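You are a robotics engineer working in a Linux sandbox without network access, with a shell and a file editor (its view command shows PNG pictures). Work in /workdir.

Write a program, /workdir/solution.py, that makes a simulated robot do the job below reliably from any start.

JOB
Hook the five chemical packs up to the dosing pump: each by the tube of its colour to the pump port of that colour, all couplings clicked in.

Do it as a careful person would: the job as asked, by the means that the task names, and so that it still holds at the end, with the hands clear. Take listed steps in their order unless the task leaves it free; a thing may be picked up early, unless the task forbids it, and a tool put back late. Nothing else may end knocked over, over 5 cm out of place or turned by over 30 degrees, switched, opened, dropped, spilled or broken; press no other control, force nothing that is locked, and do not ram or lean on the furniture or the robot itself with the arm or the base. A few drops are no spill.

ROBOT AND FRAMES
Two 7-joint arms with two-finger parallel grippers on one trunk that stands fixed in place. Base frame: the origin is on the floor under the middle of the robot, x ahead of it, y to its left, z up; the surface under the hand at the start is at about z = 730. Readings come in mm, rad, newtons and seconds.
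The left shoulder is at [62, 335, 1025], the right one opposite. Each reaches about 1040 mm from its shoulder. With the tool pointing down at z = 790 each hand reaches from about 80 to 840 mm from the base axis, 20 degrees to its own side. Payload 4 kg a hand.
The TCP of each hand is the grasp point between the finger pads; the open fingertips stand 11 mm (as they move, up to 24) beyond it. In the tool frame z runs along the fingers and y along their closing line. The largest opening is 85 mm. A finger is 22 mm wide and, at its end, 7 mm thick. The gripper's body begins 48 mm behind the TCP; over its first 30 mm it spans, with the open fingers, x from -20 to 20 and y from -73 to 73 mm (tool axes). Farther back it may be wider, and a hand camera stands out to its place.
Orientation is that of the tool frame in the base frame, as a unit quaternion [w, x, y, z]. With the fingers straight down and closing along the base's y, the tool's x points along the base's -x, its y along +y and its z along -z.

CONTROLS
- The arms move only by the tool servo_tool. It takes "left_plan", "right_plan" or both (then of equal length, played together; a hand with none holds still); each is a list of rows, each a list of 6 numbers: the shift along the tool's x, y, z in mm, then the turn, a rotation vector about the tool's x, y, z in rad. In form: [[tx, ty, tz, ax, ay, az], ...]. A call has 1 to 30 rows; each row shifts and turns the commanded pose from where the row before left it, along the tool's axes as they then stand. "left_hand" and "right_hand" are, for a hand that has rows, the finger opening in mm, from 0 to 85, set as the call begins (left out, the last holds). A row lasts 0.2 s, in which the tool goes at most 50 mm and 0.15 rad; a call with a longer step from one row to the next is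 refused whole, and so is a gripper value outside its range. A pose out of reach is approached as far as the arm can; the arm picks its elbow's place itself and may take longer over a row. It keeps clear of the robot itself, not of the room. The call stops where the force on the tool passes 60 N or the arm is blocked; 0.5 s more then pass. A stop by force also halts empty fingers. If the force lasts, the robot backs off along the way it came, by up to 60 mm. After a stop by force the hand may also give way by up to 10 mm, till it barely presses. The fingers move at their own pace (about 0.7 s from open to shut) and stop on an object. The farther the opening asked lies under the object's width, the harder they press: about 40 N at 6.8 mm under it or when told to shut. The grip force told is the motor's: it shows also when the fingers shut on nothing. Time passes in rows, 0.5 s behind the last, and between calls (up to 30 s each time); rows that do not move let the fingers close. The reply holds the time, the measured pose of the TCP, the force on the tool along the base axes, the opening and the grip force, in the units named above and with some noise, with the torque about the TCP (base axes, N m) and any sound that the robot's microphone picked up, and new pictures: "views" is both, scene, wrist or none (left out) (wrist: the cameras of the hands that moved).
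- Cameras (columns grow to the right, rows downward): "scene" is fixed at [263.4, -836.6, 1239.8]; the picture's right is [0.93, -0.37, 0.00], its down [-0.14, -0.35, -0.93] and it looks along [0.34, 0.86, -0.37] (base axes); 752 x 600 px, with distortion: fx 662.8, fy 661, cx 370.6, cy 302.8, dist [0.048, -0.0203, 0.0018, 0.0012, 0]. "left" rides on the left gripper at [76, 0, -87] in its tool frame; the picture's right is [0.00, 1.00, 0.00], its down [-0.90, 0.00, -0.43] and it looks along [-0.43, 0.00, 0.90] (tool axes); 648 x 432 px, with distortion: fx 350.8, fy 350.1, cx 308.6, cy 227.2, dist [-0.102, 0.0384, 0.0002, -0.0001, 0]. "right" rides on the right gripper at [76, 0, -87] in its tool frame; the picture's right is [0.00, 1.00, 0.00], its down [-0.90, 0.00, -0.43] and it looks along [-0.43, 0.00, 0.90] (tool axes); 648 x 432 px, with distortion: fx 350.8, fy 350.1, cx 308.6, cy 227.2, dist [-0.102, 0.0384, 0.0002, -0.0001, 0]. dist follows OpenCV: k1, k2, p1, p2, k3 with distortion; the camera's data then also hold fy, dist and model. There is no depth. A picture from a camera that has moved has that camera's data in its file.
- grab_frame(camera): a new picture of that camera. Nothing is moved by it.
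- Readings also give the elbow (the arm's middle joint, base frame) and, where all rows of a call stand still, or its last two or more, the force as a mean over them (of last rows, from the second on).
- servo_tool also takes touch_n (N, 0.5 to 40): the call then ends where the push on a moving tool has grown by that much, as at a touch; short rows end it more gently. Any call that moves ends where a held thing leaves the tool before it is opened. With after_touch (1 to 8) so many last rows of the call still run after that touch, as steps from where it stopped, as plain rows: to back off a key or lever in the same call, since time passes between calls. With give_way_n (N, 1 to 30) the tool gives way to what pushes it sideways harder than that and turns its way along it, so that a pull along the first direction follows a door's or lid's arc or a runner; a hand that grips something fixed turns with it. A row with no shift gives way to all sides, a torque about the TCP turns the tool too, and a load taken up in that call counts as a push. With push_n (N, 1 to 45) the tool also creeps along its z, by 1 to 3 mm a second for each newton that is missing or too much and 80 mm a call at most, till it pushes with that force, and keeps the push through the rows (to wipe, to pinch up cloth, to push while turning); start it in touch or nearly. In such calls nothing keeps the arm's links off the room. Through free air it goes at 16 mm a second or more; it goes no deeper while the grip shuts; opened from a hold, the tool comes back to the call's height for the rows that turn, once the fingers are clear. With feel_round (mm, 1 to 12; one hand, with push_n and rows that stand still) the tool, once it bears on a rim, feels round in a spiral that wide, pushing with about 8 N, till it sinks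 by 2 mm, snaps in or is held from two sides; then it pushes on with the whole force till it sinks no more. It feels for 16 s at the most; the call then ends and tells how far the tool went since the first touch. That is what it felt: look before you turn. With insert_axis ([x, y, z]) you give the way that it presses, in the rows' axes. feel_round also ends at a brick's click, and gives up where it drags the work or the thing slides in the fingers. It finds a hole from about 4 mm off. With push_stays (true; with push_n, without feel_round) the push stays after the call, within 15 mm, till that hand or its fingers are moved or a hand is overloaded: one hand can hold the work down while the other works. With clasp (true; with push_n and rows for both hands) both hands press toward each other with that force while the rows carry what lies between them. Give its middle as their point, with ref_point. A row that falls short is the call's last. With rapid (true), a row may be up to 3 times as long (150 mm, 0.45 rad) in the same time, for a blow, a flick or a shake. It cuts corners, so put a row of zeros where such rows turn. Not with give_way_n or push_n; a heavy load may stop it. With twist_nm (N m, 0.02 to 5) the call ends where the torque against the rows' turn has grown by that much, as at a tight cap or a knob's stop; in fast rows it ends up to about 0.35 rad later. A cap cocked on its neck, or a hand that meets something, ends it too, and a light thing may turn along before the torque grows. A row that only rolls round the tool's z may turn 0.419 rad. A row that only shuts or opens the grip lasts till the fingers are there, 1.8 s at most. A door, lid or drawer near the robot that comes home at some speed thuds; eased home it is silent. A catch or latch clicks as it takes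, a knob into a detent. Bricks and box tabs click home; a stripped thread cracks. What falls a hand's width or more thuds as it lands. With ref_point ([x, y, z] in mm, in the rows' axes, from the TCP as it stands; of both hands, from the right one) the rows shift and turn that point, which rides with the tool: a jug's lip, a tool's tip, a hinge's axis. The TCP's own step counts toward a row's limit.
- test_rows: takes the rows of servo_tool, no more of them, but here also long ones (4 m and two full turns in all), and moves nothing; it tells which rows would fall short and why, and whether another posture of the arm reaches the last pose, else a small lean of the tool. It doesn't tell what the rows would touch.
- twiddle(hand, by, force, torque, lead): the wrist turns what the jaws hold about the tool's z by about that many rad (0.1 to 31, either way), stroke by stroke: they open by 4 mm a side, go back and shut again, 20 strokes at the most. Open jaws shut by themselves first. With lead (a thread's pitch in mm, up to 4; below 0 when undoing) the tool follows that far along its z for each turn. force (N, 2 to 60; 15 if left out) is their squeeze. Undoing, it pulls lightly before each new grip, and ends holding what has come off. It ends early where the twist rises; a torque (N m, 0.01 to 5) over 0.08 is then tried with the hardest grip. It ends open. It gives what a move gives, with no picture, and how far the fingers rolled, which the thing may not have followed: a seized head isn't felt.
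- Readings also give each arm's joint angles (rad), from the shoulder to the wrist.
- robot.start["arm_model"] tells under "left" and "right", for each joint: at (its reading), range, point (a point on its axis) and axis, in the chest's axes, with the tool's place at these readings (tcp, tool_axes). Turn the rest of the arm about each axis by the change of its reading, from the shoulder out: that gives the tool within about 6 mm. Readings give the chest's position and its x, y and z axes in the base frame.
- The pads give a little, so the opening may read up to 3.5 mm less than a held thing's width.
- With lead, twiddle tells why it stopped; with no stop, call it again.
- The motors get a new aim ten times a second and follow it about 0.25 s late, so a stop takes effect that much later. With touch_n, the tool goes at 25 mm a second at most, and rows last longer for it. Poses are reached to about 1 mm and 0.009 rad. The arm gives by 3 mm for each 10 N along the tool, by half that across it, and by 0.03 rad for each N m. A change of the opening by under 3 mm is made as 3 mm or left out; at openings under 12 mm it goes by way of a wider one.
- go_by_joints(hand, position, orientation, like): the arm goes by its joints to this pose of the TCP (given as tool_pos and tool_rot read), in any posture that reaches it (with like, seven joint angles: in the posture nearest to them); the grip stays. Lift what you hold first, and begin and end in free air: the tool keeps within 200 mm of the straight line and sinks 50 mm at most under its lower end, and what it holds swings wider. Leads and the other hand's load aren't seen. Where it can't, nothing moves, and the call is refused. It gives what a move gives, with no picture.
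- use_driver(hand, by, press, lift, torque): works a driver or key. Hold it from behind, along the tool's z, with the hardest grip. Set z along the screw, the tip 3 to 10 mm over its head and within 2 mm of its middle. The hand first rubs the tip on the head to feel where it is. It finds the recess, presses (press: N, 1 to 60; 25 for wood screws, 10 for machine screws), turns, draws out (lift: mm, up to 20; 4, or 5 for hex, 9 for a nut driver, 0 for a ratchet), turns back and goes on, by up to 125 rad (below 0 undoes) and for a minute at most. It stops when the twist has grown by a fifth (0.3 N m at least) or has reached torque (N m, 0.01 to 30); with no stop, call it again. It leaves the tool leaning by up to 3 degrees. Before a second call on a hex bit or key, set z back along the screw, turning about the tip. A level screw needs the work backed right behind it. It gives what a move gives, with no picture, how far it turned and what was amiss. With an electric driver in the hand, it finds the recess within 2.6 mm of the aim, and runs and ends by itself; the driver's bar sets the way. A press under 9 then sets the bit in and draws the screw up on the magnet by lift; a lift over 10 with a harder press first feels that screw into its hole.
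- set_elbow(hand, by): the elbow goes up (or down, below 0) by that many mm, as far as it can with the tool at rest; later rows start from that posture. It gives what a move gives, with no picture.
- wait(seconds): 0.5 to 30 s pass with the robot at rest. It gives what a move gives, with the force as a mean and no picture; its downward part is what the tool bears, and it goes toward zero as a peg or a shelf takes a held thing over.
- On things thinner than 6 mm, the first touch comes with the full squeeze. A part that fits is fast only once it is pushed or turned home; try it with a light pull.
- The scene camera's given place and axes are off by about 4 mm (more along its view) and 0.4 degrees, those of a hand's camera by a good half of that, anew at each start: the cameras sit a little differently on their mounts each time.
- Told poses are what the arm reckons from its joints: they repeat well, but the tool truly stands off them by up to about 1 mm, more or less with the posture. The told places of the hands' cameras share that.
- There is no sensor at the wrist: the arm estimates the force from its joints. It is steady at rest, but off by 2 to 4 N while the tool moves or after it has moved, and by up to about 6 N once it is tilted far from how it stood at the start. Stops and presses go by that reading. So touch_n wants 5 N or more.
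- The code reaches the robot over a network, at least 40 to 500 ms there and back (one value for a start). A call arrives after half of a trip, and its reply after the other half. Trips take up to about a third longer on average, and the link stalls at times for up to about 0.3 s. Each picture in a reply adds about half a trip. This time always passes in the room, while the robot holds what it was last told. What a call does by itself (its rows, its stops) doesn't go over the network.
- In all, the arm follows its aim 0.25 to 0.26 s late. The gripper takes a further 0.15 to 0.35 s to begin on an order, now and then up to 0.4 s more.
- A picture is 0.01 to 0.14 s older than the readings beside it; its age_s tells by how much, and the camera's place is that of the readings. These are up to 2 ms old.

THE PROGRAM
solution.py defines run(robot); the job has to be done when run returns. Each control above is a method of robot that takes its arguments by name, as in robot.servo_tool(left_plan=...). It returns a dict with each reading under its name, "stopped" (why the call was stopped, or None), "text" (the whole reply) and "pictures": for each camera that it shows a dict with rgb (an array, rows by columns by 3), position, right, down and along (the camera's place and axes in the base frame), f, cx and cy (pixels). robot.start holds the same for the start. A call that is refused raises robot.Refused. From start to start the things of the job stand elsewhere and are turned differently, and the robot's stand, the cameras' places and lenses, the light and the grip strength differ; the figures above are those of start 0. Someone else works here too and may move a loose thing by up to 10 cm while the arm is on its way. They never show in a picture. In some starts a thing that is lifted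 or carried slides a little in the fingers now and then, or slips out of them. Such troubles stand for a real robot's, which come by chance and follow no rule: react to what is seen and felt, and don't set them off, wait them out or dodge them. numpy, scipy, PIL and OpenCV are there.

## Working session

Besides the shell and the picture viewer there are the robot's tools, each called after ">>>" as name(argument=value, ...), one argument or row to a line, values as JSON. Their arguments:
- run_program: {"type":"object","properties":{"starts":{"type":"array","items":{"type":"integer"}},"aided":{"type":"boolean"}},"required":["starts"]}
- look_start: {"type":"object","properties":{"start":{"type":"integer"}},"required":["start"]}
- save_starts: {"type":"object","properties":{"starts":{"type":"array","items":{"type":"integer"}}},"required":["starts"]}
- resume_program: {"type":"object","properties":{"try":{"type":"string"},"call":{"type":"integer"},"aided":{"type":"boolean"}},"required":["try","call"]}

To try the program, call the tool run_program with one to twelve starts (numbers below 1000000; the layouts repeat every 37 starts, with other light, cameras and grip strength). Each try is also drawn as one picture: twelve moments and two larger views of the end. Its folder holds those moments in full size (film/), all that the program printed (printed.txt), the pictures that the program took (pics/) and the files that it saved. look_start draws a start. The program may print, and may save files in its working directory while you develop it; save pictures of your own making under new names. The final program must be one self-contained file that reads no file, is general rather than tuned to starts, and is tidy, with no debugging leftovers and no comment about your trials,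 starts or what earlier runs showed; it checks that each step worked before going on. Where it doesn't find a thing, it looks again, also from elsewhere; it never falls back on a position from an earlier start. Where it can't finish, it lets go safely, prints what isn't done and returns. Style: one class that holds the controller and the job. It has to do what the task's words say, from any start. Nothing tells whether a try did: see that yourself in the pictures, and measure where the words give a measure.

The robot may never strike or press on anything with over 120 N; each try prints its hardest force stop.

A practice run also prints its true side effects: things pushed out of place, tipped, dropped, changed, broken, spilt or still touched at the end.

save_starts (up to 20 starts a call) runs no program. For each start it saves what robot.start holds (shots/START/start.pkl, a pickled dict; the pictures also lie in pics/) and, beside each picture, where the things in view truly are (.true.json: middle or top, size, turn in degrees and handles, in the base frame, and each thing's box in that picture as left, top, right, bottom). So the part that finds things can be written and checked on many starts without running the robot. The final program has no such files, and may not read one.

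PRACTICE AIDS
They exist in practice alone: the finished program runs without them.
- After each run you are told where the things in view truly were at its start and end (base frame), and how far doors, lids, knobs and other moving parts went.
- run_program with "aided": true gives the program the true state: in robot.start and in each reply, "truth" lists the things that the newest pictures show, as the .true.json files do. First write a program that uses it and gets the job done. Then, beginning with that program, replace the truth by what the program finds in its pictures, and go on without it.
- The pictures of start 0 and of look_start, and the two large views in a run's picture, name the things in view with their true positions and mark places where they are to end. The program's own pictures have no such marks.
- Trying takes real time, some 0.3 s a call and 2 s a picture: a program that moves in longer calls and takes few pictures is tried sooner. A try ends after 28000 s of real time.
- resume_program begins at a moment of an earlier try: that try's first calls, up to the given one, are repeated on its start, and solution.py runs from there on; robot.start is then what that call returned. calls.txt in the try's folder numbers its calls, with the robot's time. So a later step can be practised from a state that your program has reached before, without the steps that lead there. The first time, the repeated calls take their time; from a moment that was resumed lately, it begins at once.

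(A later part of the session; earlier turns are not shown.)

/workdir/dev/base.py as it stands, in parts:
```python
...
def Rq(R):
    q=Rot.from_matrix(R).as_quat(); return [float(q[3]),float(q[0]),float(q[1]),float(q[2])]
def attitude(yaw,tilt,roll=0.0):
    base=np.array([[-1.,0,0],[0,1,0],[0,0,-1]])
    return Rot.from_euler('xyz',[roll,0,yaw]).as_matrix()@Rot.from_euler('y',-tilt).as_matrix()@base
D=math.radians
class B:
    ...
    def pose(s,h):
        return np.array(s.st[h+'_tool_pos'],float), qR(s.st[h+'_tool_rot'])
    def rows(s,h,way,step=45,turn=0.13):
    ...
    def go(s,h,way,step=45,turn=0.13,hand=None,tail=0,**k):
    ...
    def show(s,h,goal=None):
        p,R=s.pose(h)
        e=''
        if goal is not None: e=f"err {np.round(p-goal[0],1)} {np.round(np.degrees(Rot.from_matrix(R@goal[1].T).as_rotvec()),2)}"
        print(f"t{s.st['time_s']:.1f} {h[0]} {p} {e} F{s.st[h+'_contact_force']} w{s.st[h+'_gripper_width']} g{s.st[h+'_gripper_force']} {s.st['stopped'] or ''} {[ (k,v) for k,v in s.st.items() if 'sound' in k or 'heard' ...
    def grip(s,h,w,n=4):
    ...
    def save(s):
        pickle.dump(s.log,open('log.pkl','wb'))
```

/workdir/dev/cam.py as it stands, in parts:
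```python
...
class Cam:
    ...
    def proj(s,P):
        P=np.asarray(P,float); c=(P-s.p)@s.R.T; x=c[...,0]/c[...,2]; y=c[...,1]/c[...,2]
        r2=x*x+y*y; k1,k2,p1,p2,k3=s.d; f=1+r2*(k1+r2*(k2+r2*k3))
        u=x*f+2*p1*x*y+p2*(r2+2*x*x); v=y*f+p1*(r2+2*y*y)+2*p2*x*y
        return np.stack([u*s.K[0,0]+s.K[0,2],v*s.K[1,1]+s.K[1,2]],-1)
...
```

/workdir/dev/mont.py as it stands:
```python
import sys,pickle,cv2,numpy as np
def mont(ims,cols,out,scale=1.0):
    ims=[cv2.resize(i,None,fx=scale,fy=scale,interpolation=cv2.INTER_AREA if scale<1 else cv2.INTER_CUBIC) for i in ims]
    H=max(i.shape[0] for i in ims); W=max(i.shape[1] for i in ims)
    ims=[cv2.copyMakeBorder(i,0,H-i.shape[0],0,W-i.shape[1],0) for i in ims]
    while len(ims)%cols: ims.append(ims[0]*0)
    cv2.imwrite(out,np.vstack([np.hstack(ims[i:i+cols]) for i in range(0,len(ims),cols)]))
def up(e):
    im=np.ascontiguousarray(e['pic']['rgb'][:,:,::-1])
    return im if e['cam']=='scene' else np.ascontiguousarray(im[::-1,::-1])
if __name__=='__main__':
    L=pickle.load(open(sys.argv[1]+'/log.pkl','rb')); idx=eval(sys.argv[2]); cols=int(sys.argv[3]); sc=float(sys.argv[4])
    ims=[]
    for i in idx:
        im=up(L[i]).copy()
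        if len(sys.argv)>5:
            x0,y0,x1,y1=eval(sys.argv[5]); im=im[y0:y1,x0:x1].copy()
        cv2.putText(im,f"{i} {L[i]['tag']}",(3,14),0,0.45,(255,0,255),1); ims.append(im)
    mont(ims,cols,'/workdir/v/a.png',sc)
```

>>> run_program(
  starts=[3],
  aided=true,
)

```text
start 3: the program ran to its end; ended at 59 s after 182 calls; force stops 0; side effects: none; picture: runs/008_start3/film.png
truly, at the start (base frame, mm): red tube middle [455.0, 53.0, 733.0]; red coupling middle [607.0, 39.0, 737.0], turned 63.0 degrees; red coupling middle [578.0, -18.0, 737.0], turned 63.0 degrees; yellow tube middle [455.0, -276.0, 733.0]; yellow coupling middle [602.0, -295.0, 737.0], turned 70.0 degrees; yellow coupling middle [581.0, -355.0, 737.0], turned 70.0 degrees; green tube middle [479.0, 328.0, 733.0]; green coupling middle [625.0, 302.0, 737.0], turned 67.0 degrees; green coupling middle [601.0, 243.0, 737.0], turned 67.0 degrees; blue tube middle [414.0, 165.0, 733.0]; blue coupling middle [558.0, 132.0, 737.0], turned 65.0 degrees; blue coupling middle [531.0, 74.0, 737.0], turned 65.0 degrees; purple tube middle [455.0, -110.0, 733.0]; purple coupling middle [603.0, -119.0, 737.0], turned 74.0 degrees; purple coupling middle [586.0, -181.0, 737.0], turned 74.0 degrees; delimer pack middle [742.0, 170.0, 810.0], turned -90.0 degrees
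truly, at the end (base frame, mm): red tube middle [455.0, 53.0, 733.0]; red coupling middle [607.0, 39.0, 737.0], turned 63.0 degrees; red coupling middle [578.0, -18.0, 737.0], turned 63.0 degrees; yellow tube middle [455.0, -276.0, 733.0]; yellow coupling middle [602.0, -295.0, 737.0], turned 70.0 degrees; yellow coupling middle [581.0, -355.0, 737.0], turned 70.0 degrees; green tube middle [479.0, 328.0, 733.0]; green coupling middle [625.0, 302.0, 737.0], turned 67.0 degrees; green coupling middle [601.0, 243.0, 737.0], turned 67.0 degrees; blue tube middle [414.0, 165.0, 733.0]; blue coupling middle [558.0, 132.0, 737.0], turned 65.0 degrees; blue coupling middle [531.0, 74.0, 737.0], turned 65.0 degrees; purple tube middle [455.0, -110.0, 733.0]; purple coupling middle [603.0, -119.0, 737.0], turned 74.0 degrees; purple coupling middle [586.0, -181.0, 737.0], turned 74.0 degrees; delimer pack middle [742.0, 170.0, 810.0], turned -90.0 degrees
t1.7 r [ 559.8 -300.9 1029.5] err [-0.2 -0.9 -0.5] [0.24 0.19 0.08] F[-2.3, 0.9, -0.8] w85.1 g0.0  
[-0.14, 0.784, -0.485, 0.86, 0.26, 1.869, 2.909] [351.0, -377.2, 1325.1] [6.283, -0.175]
t3.4 l [ 560.   198.4 1030.1] err [ 0.  -1.6  0.1] [-0.24 -0.05 -0.08] F[-1.3, 1.7, -1.1] w85.1 g0.0  
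[0.031, 0.829, -0.529, 0.78, 0.251, 1.89, 2.726] [367.9, 327.1, 1311.1] [0.349, -6.283]
{'stopped': None, 'text': 'every row is in reach', 'every row is in reach': '', 'pictures': {}}
{'stopped': None, 'text': 'right hand would fall short: row 2, 3 (row 2: joint 7 at its end (1 is at the shoulder); short by 40.0 mm and 0.89 rad; another posture of the arm reaches the last pose)', 'right hand would fall short': 'row 2, 3 (row 2: joint 7 at its end (1 is at the shoulder); short by 40.0 mm and 0.89 rad; another posture of the arm reaches the last pose)', 'pictures': {}}
right 500 -450  ok ok ok ok ok ok ok -- -- -- --
right 650 -450  ok ok ok ok ok ok -- -- -- -- --
right 500 -250  ok ok ok ok ok ok ok ok -- -- --
right 650 -250  ok ok ok ok ok ok ok -- -- -- --
right 500 -50  ok ok ok ok ok ok ok ok ok -- --
right 650 -50  -- ok ok ok ok ok ok ok -- -- --
right 500 100  -- -- -- ok ok ok ok ok ok -- --
right 650 100  -- -- -- -- -- -- ok ok -- -- --
left 500 450  ok ok ok ok ok ok ok -- -- -- --
left 650 450  ok ok ok ok ok ok -- -- -- -- --
left 500 250  ok ok ok ok ok ok ok ok -- -- --
left 650 250  ok ok ok ok ok ok ok -- -- -- --
left 500 50  ok ok ok ok ok ok ok ok ok -- --
left 650 50  -- ok ok ok ok ok ok ok -- -- --
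left 500 -100  -- ok ok ok ok ok ok ok ok -- --
left 650 -100  -- -- -- -- ok ok ok ok -- -- --
```

```bash
cd /workdir; cat > dev/kin.py <<'E'
import sys; sys.path.insert(0,'/workdir/dev')
from base import *
def fk(m,q):
    R=np.eye(3);t=np.zeros(3);ax=[];pts=[]
    for i in range(7):
        a=np.array(m['axis'][i]);p=np.array(m['point'][i]); ax.append(R@a); pts.append(R@p+t)
        Q=Rot.from_rotvec(a/np.linalg.norm(a)*(q[i]-m['at'][i])).as_matrix()
        t=R@(p-Q@p)+t; R=R@Q
    return R@np.array(m['tcp'])+t,R@np.array(m['tool_axes']).T,ax,pts
if __name__=='__main__':
    d=pickle.load(open('/workdir/shots/3/start.pkl','rb'))
    np.set_printoptions(precision=2,suppress=True)
    for h in ('right','left'):
        p,R,ax,pts=fk(d['arm_model'][h],np.zeros(7)); print(h,p,R.tolist()); print(np.c_[np.array(ax),np.array(pts)])
E
python3 dev/kin.py; python3 dev/mont.py runs/008_start3 "[1,0]" 2 1.2
```

```text
right [  59.98 -328.66 1044.53] [[-1.000000684415272, -3.4303464628213636e-05, -3.617698242705655e-07], [3.41833814857305e-05, -1.000000642009221, 0.00012123335889482859], [-6.959141561665074e-07, 0.00012167341000299138, 1.0000001176511641]]
[[   0.      0.      1.     60.   -330.   -128.4 ]
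 [  -0.      1.      0.     59.98 -335.41    0.  ]
 [  -0.     -0.     -1.     60.01 -341.76  210.38]
 [  -0.      1.     -0.     60.04 -335.38  420.72]
 [  -0.     -0.     -1.     60.01 -329.01  629.11]
 [  -0.      1.     -0.     59.96 -328.82  735.03]
 [   0.     -0.     -1.     59.94 -328.64  902.53]]
left [  59.95  328.71 1044.63] [[-1.0000031301621852, -0.000167754470425601, -3.445084636974696e-05], [0.0001686734681098346, -1.0000005650851278, 4.338947167743508e-05], [-3.485817792419025e-05, 4.10836050230119e-05, 1.0000027234615378]]
[[   0.      0.     -1.     60.    330.   -128.4 ]
 [   0.      1.      0.     60.01  335.36    0.  ]
 [  -0.      0.      1.     60.03  341.71  210.36]
 [   0.      1.     -0.     59.94  335.3   420.72]
 [  -0.      0.      1.     59.87  328.99  629.11]
 [   0.      1.     -0.     59.9   328.82  735.13]
 [  -0.      0.      1.     59.93  328.66  902.63]]
```

View /workdir/v/a.png

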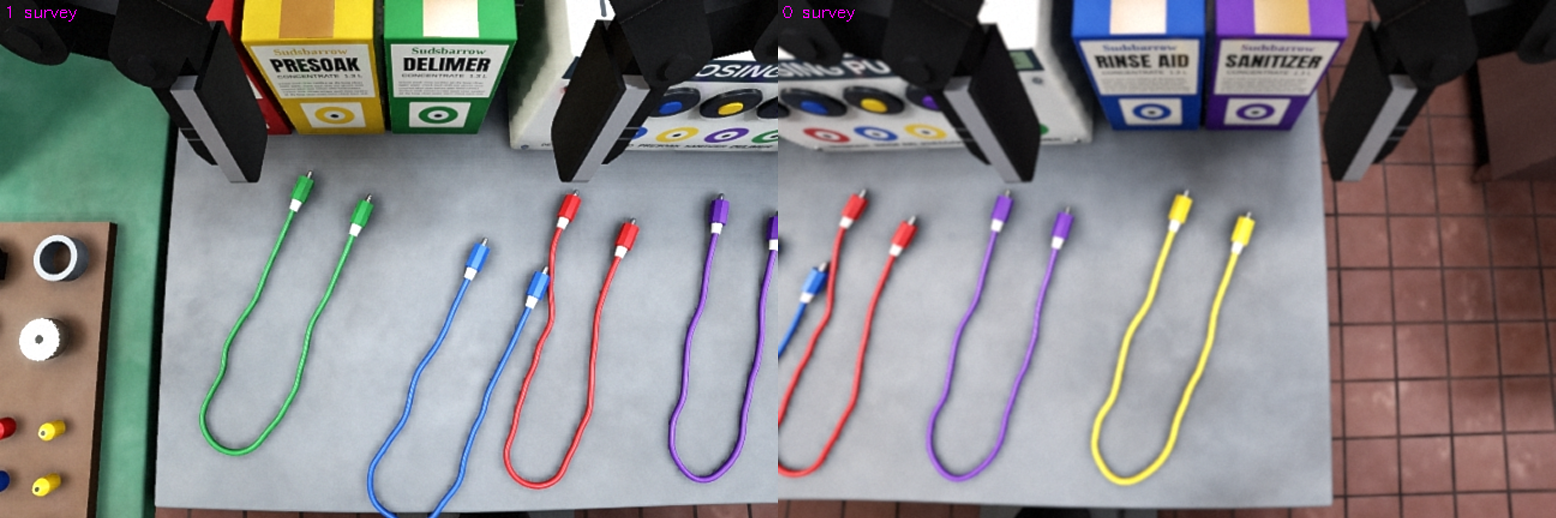

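```bash
cd /workdir; cat >> dev/kin.py <<'E'
def Rz(a): return np.array([[math.cos(a),-math.sin(a),0],[math.sin(a),math.cos(a),0],[0,0,1]])
def Ry(a): return np.array([[math.cos(a),0,math.sin(a)],[0,1,0],[-math.sin(a),0,math.cos(a)]])
wrap=lambda a:(np.asarray(a)+np.pi)%(2*np.pi)-np.pi
def ik(side,p,R,sw,flip):
    S=np.array([60,335*side,1024.8]); L1,L2,L3=420.8,314.3,309.5
    W=p-L3*R[:,2]; d=np.linalg.norm(W-S)
    if d>L1+L2-1: return None
    u=(W-S)/d; up=np.array([0,0,1.])-u*u[2]; up/=np.linalg.norm(up); out=np.cross(up,u)*side
    a=(L1*L1-L2*L2+d*d)/(2*d); E=S+u*a+math.sqrt(L1*L1-a*a)*(up*math.cos(sw)+out*math.sin(sw))
    e=(E-S)/L1; f=(W-E)/L2
    a1=math.atan2(e[1],e[0]); q2=math.acos(e[2]); A=Rz(a1)@Ry(q2); g=A.T@f
    a3=math.atan2(g[1],g[0]); q4=math.acos(g[2]); A=A@Rz(a3)@Ry(q4)
    M=A.T@R@np.diag([-1,-1,1.]); a5=math.atan2(M[1,2],M[0,2]); q6=math.acos(M[2,2]); a7=math.atan2(M[2,1],-M[2,0])
    if flip: a5+=np.pi;q6=-q6;a7+=np.pi
    return wrap([-side*a1,q2,side*a3,q4,side*a5,q6,side*a7]),E,d
LIM=np.array([3.054,2.199,3.054,2.53,3.054,2.042,3.054])
E
python3 - <<'E'
import sys; sys.path.insert(0,'dev')
from kin import *
np.set_printoptions(precision=2,suppress=True)
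for sw in (10,20,30): print(ik(-1,np.array([559.8,-300.9,1029.5]),attitude(0,D(-18)),D(sw),0))
for flip in (0,1):
  print('flip',flip)
  for x,y in ((450,-450),(680,-450),(450,-250),(680,-250),(450,-50),(680,-50),(500,100),(650,100),(500,200)):
    r=''
    for yaw in (-120,-90,-60,-30,0,30,60,90,120):
        ok=[]
        for sw in range(0,91,10):
            o=ik(-1,np.array([x,y,758.]),attitude(D(yaw),D(24)),D(sw),flip)
            if o and (np.abs(o[0])<LIM-0.05).all() and (flip or o[0][6]>-1.0): ok.append(sw)
        r+=f' {yaw}:{ok[0]}-{ok[-1]}'.ljust(12) if ok else ' -'.ljust(12)
    print(x,y,r)
E
```

```text
(array([-0.04,  0.74, -0.23,  0.88,  0.11,  1.85,  2.99]), array([ 344.47, -345.2 , 1334.71]), np.float64(667.1915783176523))
(array([-0.12,  0.76, -0.46,  0.88,  0.24,  1.86,  2.91]), array([ 349.01, -370.63, 1328.57]), np.float64(667.1915783176523))
(array([-0.2 ,  0.8 , -0.67,  0.88,  0.37,  1.89,  2.82]), array([ 355.41, -394.37, 1318.54]), np.float64(667.1915783176523))
flip 0
450 -450  -120:0-80   -90:0-90    -60:0-90    -30:0-90    0:0-90      30:0-90     60:0-10     90:0-10     120:0-30   
680 -450  -120:0-90   -90:0-90    -60:0-90    -30:0-90    0:20-90     -           -           -           120:0-70   
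450 -250  -120:0-90   -90:0-80    -60:0-90    -30:0-90    0:0-90      30:0-90     60:0-90     90:0-10     120:0-10   
680 -250  -120:0-90   -90:0-90    -60:0-90    -30:0-90    0:0-90      30:30-90    -           -           120:0-10   
450 -50  -120:0-90   -90:0-80    -60:0-80    -30:0-90    0:0-90      30:0-90     60:0-90     -           120:0-0    
680 -50  -           -           -60:0-90    -30:0-90    0:0-90      30:10-90    -           -           -          
500 100  -           -90:0-90    -60:0-90    -30:0-90    0:0-90      30:0-90     60:20-90    -           -          
650 100  -           -           -           -30:0-90    0:0-90      30:0-90     60:70-90    -           -          
500 200  -           -           -           -30:0-90    0:0-90      30:0-90     60:20-90    -           -          
flip 1
450 -450  -120:0-30   -90:0-90    -60:0-90    -30:10-90   0:10-90     30:0-90     60:0-90     90:0-90     120:0-90   
680 -450  -120:0-90   -90:0-90    -60:0-90    -30:0-90    0:0-90      30:0-90     60:0-90     90:0-90     120:0-90   
450 -250  -120:0-90   -90:0-30    -60:0-90    -30:0-90    0:10-90     30:10-90    60:0-90     90:0-90     120:0-90   
680 -250  -120:0-90   -90:0-90    -60:0-90    -30:0-90    0:0-90      30:0-90     60:0-90     90:0-90     120:0-90   
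450 -50  -120:0-90   -90:0-40    -60:0-80    -30:0-90    0:0-90      30:0-90     60:0-90     90:0-90     120:0-90   
680 -50  -           -           -60:0-90    -30:0-90    0:0-90      30:0-90     60:0-90     90:0-90     120:0-90   
500 100  -           -90:0-90    -60:0-90    -30:0-90    0:0-90      30:0-90     60:0-90     90:0-90     120:0-90   
650 100  -           -           -           -30:0-90    0:0-90      30:10-90    60:0-90     90:0-90     120:0-90   
500 200  -           -           -           -30:0-90    0:0-90      30:0-90     60:0-90     90:0-90     120:0-90   
```

```bash
cd /workdir; python3 - <<'E'
import sys; sys.path.insert(0,'dev')
from kin import *
np.set_printoptions(precision=2,suppress=True)
for T in (24,0):
  for x,y in ((450,-450),(680,-450),(450,-250),(680,-250),(450,-50),(680,-50),(500,100),(650,100)):
    r=''
    for yaw in (-120,-90,-60,-30,0,30,60,90,120):
        ok=[]
        for sw in range(0,91,10):
            o=ik(-1,np.array([x,y,758.]),attitude(D(yaw),D(T)),D(sw),1)
            if o and (np.abs(o[0])<LIM-0.05).all() and o[0][4]<0: ok.append(sw)
        r+=f' {yaw}:{ok[0]}-{ok[-1]}'.ljust(12) if ok else ' -'.ljust(12)
    print(T,x,y,r)
E
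cat > dev/e7.py <<'E'
def swivel(s,h):
    side=1 if h=='left' else -1; p,R=s.pose(h)
    S=np.array([60,335*side,1024.8]); W=p-309.5*R[:,2]; u=(W-S)/np.linalg.norm(W-S)
    up=np.array([0,0,1.])-u*u[2]; up/=np.linalg.norm(up); out=np.cross(up,u)*side; e=np.array(s.st[h+'_elbow'])-S
    print('    sw',round(math.degrees(math.atan2(e@out,e@up))),s.st[h+'_joint angles'],s.st[h+'_elbow'])
def run(robot):
    s=B(robot); T=D(24)
    try:
        for h,sg in (('right',-1),('left',1)):
            p=np.array([480,sg*330,1080.]); R=attitude(0,D(0))
            q=ik(sg,p,R,D(45),1)[0]; print(np.round(q,2))
            try:
                s.st=robot.go_by_joints(hand=h,position=p.tolist(),orientation=Rq(R),like=q.tolist()); s.show(h); swivel(s,h)
            except robot.Refused as e: print('refused',e)
        h='right'
        for p,yaw,t in (((560,-300,1030),0,-18),((600,-400,820),0,24),((600,-400,820),60,24),((600,-400,820),-60,24),((500,-100,820),-60,24),((500,-100,820),60,24),((600,50,820),0,24),((560,-300,1030),0,-18)):
            s.go(h,[(p,attitude(D(yaw),D(t)))]); swivel(s,h)
    finally:
        s.save()
E
(cat dev/base.py; sed -n '/^def Rz/,$p' dev/kin.py; cat dev/e7.py) > solution.py
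```

```text
24 450 -450  -120:0-30   -90:0-90    -60:0-90    -30:10-90   0:10-90     30:30-90    60:30-90    90:30-90    120:30-90  
24 680 -450  -120:0-90   -90:0-90    -60:0-90    -30:0-90    0:10-90     30:30-90    60:30-90    90:40-90    120:30-90  
24 450 -250  -120:0-90   -90:0-30    -60:0-90    -30:0-90    0:10-90     30:20-90    60:30-90    90:30-90    120:30-90  
24 680 -250  -120:0-90   -90:0-90    -60:0-90    -30:0-90    0:0-90      30:20-90    60:30-90    90:40-90    120:30-90  
24 450 -50  -120:0-90   -90:0-40    -60:0-80    -30:0-90    0:0-90      30:0-90     60:20-90    90:30-90    120:30-90  
24 680 -50  -           -           -60:0-90    -30:0-90    0:0-90      30:10-90    60:30-90    90:30-90    120:40-90  
24 500 100  -           -90:0-90    -60:0-90    -30:0-90    0:0-90      30:0-90     60:10-90    90:30-90    120:30-90  
24 650 100  -           -           -           -30:0-90    0:0-90      30:10-90    60:20-90    90:30-90    120:40-90  
0 450 -450  -120:10-70  -90:10-90   -60:10-90   -30:10-90   0:10-90     30:10-90    60:10-90    90:10-90    120:10-90  
0 680 -450  -120:10-90  -90:10-90   -60:10-90   -30:10-90   0:10-90     30:10-90    60:10-90    90:10-90    120:10-90  
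0 450 -250  -120:10-90  -90:10-80   -60:10-90   -30:10-90   0:10-90     30:10-90    60:10-90    90:10-90    120:10-90  
0 680 -250  -120:10-90  -90:10-90   -60:10-90   -30:10-90   0:10-90     30:10-90    60:10-90    90:10-90    120:10-90  
0 450 -50  -120:10-90  -90:10-40   -60:10-90   -30:10-90   0:10-90     30:10-90    60:10-90    90:10-90    120:10-90  
0 680 -50  -120:10-90  -90:10-90   -60:10-90   -30:10-90   0:10-90     30:10-90    60:10-90    90:10-90    120:10-90  
0 500 100  -120:10-90  -90:10-70   -60:10-90   -30:10-90   0:10-90     30:10-90    60:10-90    90:10-90    120:10-90  
0 650 100  -           -           -           -           -           -           -           -           -          
```

>>> run_program(
  starts=[3],
  aided=true,
)

```text
start 3: the program ran to its end; ended at 51 s after 10 calls; force stops 0; side effects: none; picture: runs/009_start3/film.png
truly, at the start (base frame, mm): red tube middle [455.0, 53.0, 733.0]; red coupling middle [607.0, 39.0, 737.0], turned 63.0 degrees; red coupling middle [578.0, -18.0, 737.0], turned 63.0 degrees; yellow tube middle [455.0, -276.0, 733.0]; yellow coupling middle [602.0, -295.0, 737.0], turned 70.0 degrees; yellow coupling middle [581.0, -355.0, 737.0], turned 70.0 degrees; green tube middle [479.0, 328.0, 733.0]; green coupling middle [625.0, 302.0, 737.0], turned 67.0 degrees; green coupling middle [601.0, 243.0, 737.0], turned 67.0 degrees; blue tube middle [414.0, 165.0, 733.0]; blue coupling middle [558.0, 132.0, 737.0], turned 65.0 degrees; blue coupling middle [531.0, 74.0, 737.0], turned 65.0 degrees; purple tube middle [455.0, -110.0, 733.0]; purple coupling middle [603.0, -119.0, 737.0], turned 74.0 degrees; purple coupling middle [586.0, -181.0, 737.0], turned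 74.0 degrees; delimer pack middle [742.0, 170.0, 810.0], turned -90.0 degrees
truly, at the end (base frame, mm): red tube middle [455.0, 53.0, 733.0]; red coupling middle [607.0, 39.0, 737.0], turned 63.0 degrees; red coupling middle [578.0, -18.0, 737.0], turned 63.0 degrees; yellow tube middle [455.0, -276.0, 733.0]; yellow coupling middle [602.0, -295.0, 737.0], turned 70.0 degrees; yellow coupling middle [581.0, -355.0, 737.0], turned 70.0 degrees; green tube middle [479.0, 328.0, 733.0]; green coupling middle [625.0, 302.0, 737.0], turned 67.0 degrees; green coupling middle [601.0, 243.0, 737.0], turned 67.0 degrees; blue tube middle [414.0, 165.0, 733.0]; blue coupling middle [558.0, 132.0, 737.0], turned 65.0 degrees; blue coupling middle [531.0, 74.0, 737.0], turned 65.0 degrees; purple tube middle [455.0, -110.0, 733.0]; purple coupling middle [603.0, -119.0, 737.0], turned 74.0 degrees; purple coupling middle [586.0, -181.0, 737.0], turned 74.0 degrees; rinse aid pack middle [742.0, -270.0, 810.0], turned -90.0 degrees
[-0.81  0.57 -1.43  1.44 -2.58 -1.6  -0.57]
t14.5 r [ 480.3 -329.4 1080.3]  F[-0.3, 0.5, -1.5] w85.1 g0.0  
    sw 44 [-0.777, 0.578, -1.368, 1.417, -2.574, -1.59, -0.539] [212.9, -495.1, 1381.0]
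[-0.81  0.57 -1.43  1.44 -2.58 -1.6  -0.57]
t27.8 l [ 479.8  330.  1079.9]  F[0.3, 0.5, -1.0] w85.1 g0.1  
    sw 43 [-0.782, 0.574, -1.363, 1.422, -2.581, -1.581, -0.531] [211.0, 494.9, 1381.0]
t29.2 r [ 559.4 -300.8 1030.2] err [-0.6 -0.8  0.2] [ 0.21  0.19 -0.15] F[-1.1, 0.9, 0.1] w85.1 g0.1  
    sw 53 [-0.304, 0.93, -1.103, 0.85, -2.485, -1.979, -0.48] [376.1, -437.9, 1281.0]
t31.4 r [ 600.4 -400.2  819.7] err [ 0.4 -0.2 -0.3] [-0.11 -0.13 -0.02] F[-0.2, 2.0, -1.4] w85.1 g0.0  
    sw 57 [-0.871, 1.061, -1.225, 1.908, -1.574, -0.873, -1.079] [287.1, -614.8, 1234.9]
t34.0 r [ 600.7 -399.6  819.8] err [ 0.7  0.4 -0.2] [ 0.04 -0.03  0.52] F[-0.6, 3.7, 0.6] w85.1 g0.0  
    sw 80 [-0.991, 1.36, -1.499, 1.578, -1.993, -1.133, 0.539] [275.1, -679.2, 1119.1]
t38.2 r [ 600.5 -400.2  819.6] err [ 0.5 -0.2 -0.4] [ 0.24 -0.09 -0.74] F[-1.8, 0.3, -0.7] w85.1 g0.0  
    sw 28 [-0.328, 0.836, -0.663, 1.703, -1.967, -0.956, -2.021] [351.2, -436.1, 1310.0]
t40.7 r [ 498.9 -100.   818.7] err [-1.1  0.  -1.3] [-0.37  0.09  0.05] F[-1.5, 0.1, -0.2] w85.1 g0.0  
    sw 33 [0.316, 0.906, -0.73, 1.602, -2.112, -1.246, -2.501] [374.0, -235.0, 1288.1]
t44.9 r [ 500.1 -100.5  819.9] err [ 0.1 -0.5 -0.1] [ 0.13 -0.08  0.26] F[0.3, 2.2, -1.7] w85.1 g0.1  
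    sw 60 [-0.436, 1.084, -1.288, 1.986, -1.737, -0.756, -0.468] [390.1, -495.0, 1227.1]
t47.7 r [600.1  50.8 819.5] err [ 0.1  0.8 -0.5] [-0.11  0.1  -0.02] F[-1.5, 3.0, -0.7] w85.1 g0.1  
    sw 49 [0.281, 1.098, -0.983, 1.368, -1.749, -1.124, -1.56] [420.1, -235.0, 1220.9]
t50.5 r [ 560.3 -300.3 1030.5] err [ 0.3 -0.3  0.5] [ 0.34 -0.17 -0.05] F[-0.5, 0.6, -0.3] w85.1 g0.1  
    sw 59 [-0.321, 0.965, -1.222, 0.853, -2.402, -2.005, -0.524] [382.0, -447.0, 1269.2]
```

```bash
cd /workdir; cat > dev/cs.py <<'E'
import sys,json; sys.path.insert(0,'dev')
from cam import *
import collections
S=collections.defaultdict(list)
for s in range(37):
    d=pickle.load(open(f'shots/{s}/start.pkl','rb'))
    for h in ('right','left'):
        c=Cam(d['pictures'][h]); T=[t for t in json.load(open(f'shots/{s}/pics/000_{h}.true.json'))['things'] if 'coupling' in t['name']]
        P=np.array([t['centre'] for t in T]); m=P.mean(0)
        g=np.stack(np.meshgrid(np.linspace(-150,40,30),np.linspace(-200,200,60),[-7]),-1).reshape(-1,3)+m
        uv=np.round(c.proj(g)).astype(int); k=(uv[:,0]>=0)&(uv[:,0]<648)&(uv[:,1]>=0)&(uv[:,1]<432)
        tab=np.median(c.rgb[uv[k,1],uv[k,0]],0); S['table'].append(tab); S['ratio'].append(tab/tab.mean()*100)
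        im=cv2.GaussianBlur(c.rgb.astype(np.float32),(0,0),0.6)/tab.astype(np.float32)
        hsv=cv2.cvtColor(im,cv2.COLOR_RGB2HSV)
        px=hsv[uv[k,1],uv[k,0]]; S['tsat'].append([np.percentile(px[:,1],75)*100,np.percentile(px[:,2],20)*100,np.percentile(px[:,2],90)*100])
        for t in T:
            u,v=np.round(c.proj(t['centre'])).astype(int)
            if 5<u<640 and 5<v<270:
                q=hsv[v-3:v+4,u-3:u+4].reshape(-1,3); q=q[np.argsort(-q[:,1])[:25]]; q[:,0]=(q[:,0]+40)%360-40
                S[t['name']].append(np.median(q,0)*[1,100,100])
for k,v in S.items(): print(k,np.round(np.percentile(v,[0,3,50,97,100],axis=0).T).astype(int).tolist())
E
python3 dev/cs.py
python3 - <<'E'
import pickle,cv2,numpy as np,sys
sys.path.insert(0,'/workdir/dev')
from mont import *
L=pickle.load(open('/workdir/runs/003_start3/log.pkl','rb'))
a=up(L[5])[60:170,130:240]; b=up(L[9])[90:200,280:390]
L=pickle.load(open('/workdir/runs/006_start3/log.pkl','rb'))
c=up(L[3])[85:195,283:393]
L=pickle.load(open('/workdir/runs/008_start3/log.pkl','rb'))
d=up(L[1])[60:170,130:240]
g=lambda i:(255*(i/255.)**0.6).astype(np.uint8)
mont([g(a),g(d),g(b),g(c)],4,'/workdir/v/a.png',3.6)
E
```

```text
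table [[126, 133, 160, 192, 205], [123, 130, 160, 190, 210], [128, 140, 174, 218, 234]]
ratio [[87, 91, 97, 103, 104], [95, 96, 97, 99, 99], [99, 100, 105, 111, 115]]
tsat [[3, 3, 4, 7, 9], [81, 82, 88, 94, 94], [109, 111, 116, 123, 128]]
yellow coupling [[47, 50, 55, 60, 64], [48, 65, 74, 85, 88], [104, 122, 151, 172, 179]]
green coupling [[129, 130, 133, 137, 204], [44, 52, 67, 81, 86], [44, 47, 100, 121, 137]]
blue coupling [[207, 211, 217, 220, 223], [36, 60, 72, 84, 87], [69, 89, 119, 137, 140]]
red coupling [[-2, -2, 0, 1, 1], [60, 65, 77, 84, 86], [86, 111, 134, 153, 160]]
purple coupling [[264, 267, 271, 278, 279], [48, 51, 64, 73, 74], [60, 85, 111, 126, 136]]
```

View /workdir/v/a.png

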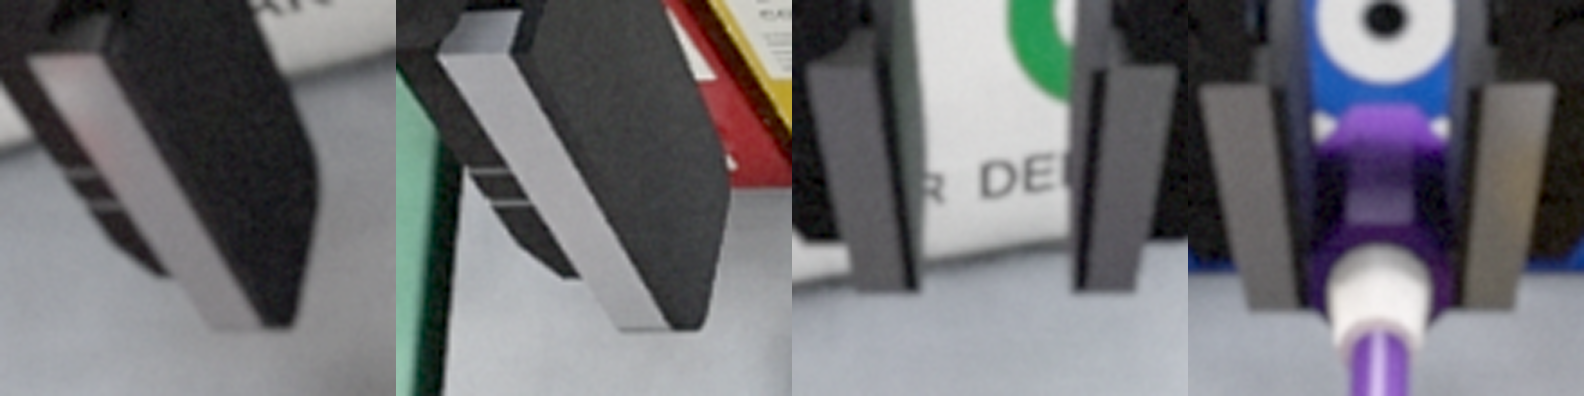

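```bash
cd /workdir; cat > dev/p0_head.py <<'E'
"""Hooks five chemical packs up to a dosing pump, each by the tube of its colour.

The hand cameras find the ports and the loose couplings. One coupling at a time is
picked up, lined up with its port by sight and pushed home until it clicks. A coupling
that is covered, hemmed in or out of reach is first laid down in a better place.
Lengths are in mm, angles in rad, forces in N, all in the base frame unless noted.
"""
import itertools
import math
from types import SimpleNamespace as Record

import cv2
import numpy as np
from scipy.optimize import least_squares
from scipy.spatial.transform import Rotation

SIDES = {"left": 1, "right": -1}
UP = np.array([0.0, 0.0, 1.0])
TABLE = 730.0

# Colour: hue, and how far it may stray, in degrees.
HUES = {"red": (0, 16), "yellow": (53, 18), "green": (135, 28), "blue": (217, 22), "purple": (271, 24)}

# The parts of a coupling as (place along the axis from the body's middle, radius) at both ends.
BODY = ((-12.0, 8.1), (12.0, 8.1))
BOOT = ((-22.5, 4.5), (-12.0, 5.7))
STUB = ((-30.0, 3.1), (-22.5, 3.1))
NOSE, PIN_TIP = 12.0, 21.5
LYING = TABLE + 7.5
TUBE_LENGTH = 540.0

# A port is a hole in a white disc in a coloured ring, on the upright front of a box.
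PORT_HEIGHT = TABLE + 45.0
HOLE_RADIUS, DISC_RADIUS, RING_RADIUS = 3.5, 9.6, 18.0
# Box: width, depth, height, and how far its knobs stand out.
BOXES = {"pump": (300.0, 110.0, 170.0, 10.0), "pack": (88.0, 112.0, 160.0, 0.0)}

# The map of the table: its corner, cell size and cell counts along x and y.
MAP_CORNER, CELL, MAP_SHAPE = np.array([230.0, -720.0]), 1.5, (420, 960)

# The gripper, in the tool frame.
FINGER_TIP, FINGER_HALF_WIDTH = 24.0, 11.0
PAD_NEAR_CORNER, PAD_FAR_CORNER = (11.0, 11.0), (-11.0, 8.0)
TILT = math.radians(24)

# The arm: shoulder, upper arm, forearm and hand, and the joints' ranges.
SHOULDER = np.array([60.0, 335.0, 1025.0])
LINKS = (420.8, 314.3, 309.5)
JOINT_RANGE = np.array([3.05, 2.2, 3.05, 2.53, 3.05, 2.04, 3.05])
SWIVEL = math.radians(45)


def unit(vector):
    return vector / np.linalg.norm(vector, axis=-1, keepdims=True)


def wrap(angle):
    return (angle + np.pi) % (2 * np.pi) - np.pi


def ramp(value, low, high):
    """Goes from 0 at low to 1 at high."""
    return np.clip((value - low) / (high - low), 0.0, 1.0)


def heading(yaw, pitch=0.0):
    return np.array([math.cos(yaw) * math.cos(pitch), math.sin(yaw) * math.cos(pitch), math.sin(pitch)])


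def turn(axis, angle):
    return Rotation.from_euler(axis, angle).as_matrix()


def attitude(yaw, tilt, roll=0.0):
    """Tool axes with the fingers tilted from straight down toward the heading, then rolled about it."""
    return turn("z", yaw) @ turn("x", roll) @ turn("y", -tilt) @ np.diag([-1.0, 1.0, -1.0])


def project(view, points):
    """Pixels of points in the base frame."""
    local = (np.asarray(points) - view.pos) @ view.axes.T
    depth = np.maximum(local[..., 2], 1.0)
    x, y = (np.clip(local[..., i] / depth, -3.0, 3.0) for i in (0, 1))
    k1, k2, p1, p2, k3 = view.dist
    square = np.minimum(x * x + y * y, 2.0)
    gain = 1 + square * (k1 + square * (k2 + square * k3))
    u = x * gain + 2 * p1 * x * y + p2 * (square + 2 * x * x)
    v = y * gain + 2 * p2 * x * y + p1 * (square + 2 * y * y)
    return np.stack([u, v], -1) * np.diag(view.lens)[:2] + view.lens[:2, 2]


def rays(view, pixels):
    """Unit sight lines through pixels."""
    flat = cv2.undistortPointsIter(np.asarray(pixels, float).reshape(-1, 1, 2), view.lens, view.dist,
                                   None, None, (cv2.TERM_CRITERIA_COUNT, 12, 0)).reshape(-1, 2)
    return unit(np.c_[flat, np.ones(len(flat))] @ view.axes)


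def at_height(view, pixels, height):
    """Where the sight lines through pixels come down to a height."""
    lines = rays(view, pixels)
    return view.pos + lines * ((height - view.pos[2]) / np.minimum(lines[:, 2:], -1e-3))


def sample(image, pixels):
    """Values of an image at an array of pixels, zero outside it."""
    grid = np.asarray(pixels, np.float32)
    flat = grid.reshape(-1, grid.shape[-2], 2)
    return cv2.remap(image, flat, None, cv2.INTER_LINEAR).reshape(grid.shape[:-1])


def paint(image, pixels, value):
    """Fills the convex hull of some pixels."""
    cv2.fillConvexPoly(image, cv2.convexHull(np.round(pixels).astype(np.int32)), value)


def pixels_within(view, outline):
    """Rows and columns of the pixels in the convex hull of an outline."""
    mask = np.zeros(view.value.shape, np.uint8)
    paint(mask, outline, 1)
    return np.nonzero(mask)


def prism(centre, axis, ends):
    """Corners of an eight-sided part of a coupling."""
    across = unit(np.cross(UP, axis))
    angles = (np.arange(8)[:, None] + 0.5) * np.pi / 4
    ring = np.cos(angles) * across + np.sin(angles) * np.cross(axis, across)
    return np.vstack([centre + along * axis + radius * ring for along, radius in ends])


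def coverage(outline, pixels):
    """How much of each pixel lies in the convex hull of an outline, with a soft edge."""
    corners = outline[cv2.convexHull(outline.astype(np.float32), returnPoints=False)[:, 0]]
    edges = np.roll(corners, -1, 0) - corners
    normals = np.c_[edges[:, 1], -edges[:, 0]] / (np.linalg.norm(edges, axis=1, keepdims=True) + 1e-9)
    outside = (pixels @ normals.T - (corners * normals).sum(1)).max(1)
    return 0.5 - 0.5 * np.tanh(outside / 1.2)


def cells(points):
    """Map pixels (column, row) of points on the table."""
    return ((np.asarray(points)[..., :2] - MAP_CORNER) / CELL)[..., ::-1]


def patch(alongs, acrosses):
    """A grid of (along, across) offsets."""
    return np.array(list(itertools.product(alongs, acrosses)), float)


def placed(centre, yaw, offsets):
    """Points on the table at (along, across) offsets from a centre with a heading."""
    return np.asarray(centre)[..., None, :2] + offsets @ turn("z", yaw)[:2, :2].T


class Setback(Exception):
    """A step did not work out; the job goes on from a fresh look."""


class Hookup:
    """The robot's controller and the job."""

    def __init__(self, robot):
        self.robot = robot
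        self.state = robot.start
        self.mount = {hand: np.zeros(3) for hand in SIDES}
        self.ports = {}
        self.plugged = set()
        self.failures = {}
        self.holding = None
        self.table = None
        rows, columns = np.indices(MAP_SHAPE)
        self.grid = np.dstack([MAP_CORNER[0] + rows * CELL, MAP_CORNER[1] + columns * CELL,
                               np.full(MAP_SHAPE, TABLE + 5.0)])

E
cat > dev/p1_see.py <<'E'
    # ------------------------------------------------------------------ pictures

    def pose(self, hand):
        w, x, y, z = self.state[hand + "_tool_rot"]
        return np.array(self.state[hand + "_tool_pos"], float), Rotation.from_quat([x, y, z, w]).as_matrix()

    def width(self, hand):
        return self.state[hand + "_gripper_width"]

    def look(self, hand):
        return self.read(hand, self.robot.grab_frame(camera=hand)["pictures"][hand])

    def read(self, hand, picture):
        """A hand camera's picture, balanced on the grey table and split into the five colours."""
        rgb = cv2.GaussianBlur(picture["rgb"].astype(np.float32), (0, 0), 0.5)
        some = rgb[::4, ::4].reshape(-1, 3)
        grey = some[(some.max(1) > 70) & (some.min(1) > 0.7 * some.max(1))]
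        if len(grey):
            rgb /= np.median(grey, 0)
        hue, saturation, value = cv2.split(cv2.cvtColor(rgb, cv2.COLOR_RGB2HSV))
        vivid = ramp(saturation, 0.15, 0.55) * ramp(saturation * value, 0.04, 0.10)
        tints = {name: vivid * ramp(np.abs((hue - middle + 180) % 360 - 180), spread + 6, spread - 4)
                 for name, (middle, spread) in HUES.items()}
        tcp, tool = self.pose(hand)
        left, _, right = np.linalg.svd(np.array([picture["right"], picture["down"], picture["along"]], float))
        view = Record(hand=hand, tcp=tcp, tool=tool, axes=left @ right, dist=np.array(picture["dist"], float),
                      pos=np.array(picture["position"]) + tool @ self.mount[hand],
                      lens=np.array([[picture["f"], 0, picture["cx"]], [0, picture["fy"], picture["cy"]], [0, 0, 1]]),
                      value=value, saturation=saturation, tints=tints, tinted=sum(tints.values()))
        view.clear = self.unhidden(view, self.width(hand))
        return view

    @staticmethod
    def unhidden(view, opening):
        """Mask of the pixels that the hand's own fingers leave free."""
        mask = np.ones(view.value.shape, np.float32)
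        inner, tip = opening / 2, FINGER_TIP - 13.0 * (opening / 85.0) ** 2.5
        pad = ((tip, 11.5, inner, inner + 8), (tip - 14, 11.5, inner, inner + 16), (tip - 45, 11.5, inner, inner + 20))
        links = ((tip - 38, 20.0, inner + 2, inner + 30), (-60.0, 20.0, max(inner - 4, 9.0), 80.0))
        for side, part in itertools.product((-1, 1), (pad, links)):
            corners = np.array([(x, side * y, z) for z, half, *ys in part for x in (-half, half) for y in ys])
            paint(mask, project(view, view.tcp + corners @ view.tool.T), 0)
        return mask

    def pad_edges(self, view, side):
        """The picture's row of an open finger's black pad tip, and the column of its far edge."""
        inner = side * self.width(view.hand) / 2
        near, far = (project(view, view.tcp + view.tool @ (x, inner, z)) for x, z in (PAD_NEAR_CORNER, PAD_FAR_CORNER))
        steps = np.arange(-16, 22, 0.25)
        found = []
        for spot, outward, reach in ((near, (0, -1), 18), (far, (-side, 0), 14)):
            window = spot + steps[:, None, None] * outward + np.arange(-reach, reach)[:, None] * np.abs(outward[::-1])
            darkest = sample(view.value, window).min(1)
            pad = darkest[:8].mean()
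            bright = np.nonzero(darkest < pad + 0.15)[0].max(initial=0)
            if pad > 0.35 or bright + 24 > len(steps):
                return None
            ground = darkest[bright + 16:bright + 24].mean()
            if ground < 0.55:
                return None
            edge = steps[np.nonzero(darkest[:bright + 16] < (pad + ground) / 2)[0].max()]
            found.append(spot + edge * np.array(outward))
        return found[0][1], found[1][0]

    def check_mount(self, view):
        """Corrects the camera's told place by where its picture shows the open fingers."""
        seen = [self.pad_edges(view, side) for side in (-1, 1)]
        if None in seen:
            return False
        inner = self.width(view.hand) / 2

        def misses(shift):
            errors = []
            for side, (row, column) in zip((-1, 1), seen):
                near, far = (project(view, view.tcp + view.tool @ (np.array([x, side * inner, z]) - shift))
                             for x, z in (PAD_NEAR_CORNER, PAD_FAR_CORNER))
                errors += [near[1] - row, far[0] - column]
            return errors

        fit = least_squares(misses, np.zeros(3))
        good = np.abs(fit.fun).max() < 2.5 and np.linalg.norm(fit.x) < 8.0
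        if good:
            self.mount[view.hand] += fit.x
        return good

    # ------------------------------------------------------------------ ports

    @staticmethod
    def on_face(view, lines, pos, yaw):
        """Where sight lines meet a box's front, as (across, up) from its port."""
        normal = heading(yaw)
        spots = view.pos + lines * ((pos - view.pos) @ normal / np.maximum(lines @ normal, 1e-3))[:, None] - pos
        return spots @ heading(yaw + np.pi / 2), spots[:, 2]

    def fit_port(self, view, colour, pos, yaw):
        """Fits a port's ring to the picture. Gives the port's place and heading, and the misfit."""
        blur = 1.3 * np.linalg.norm(pos - view.pos) / view.lens[0, 0]
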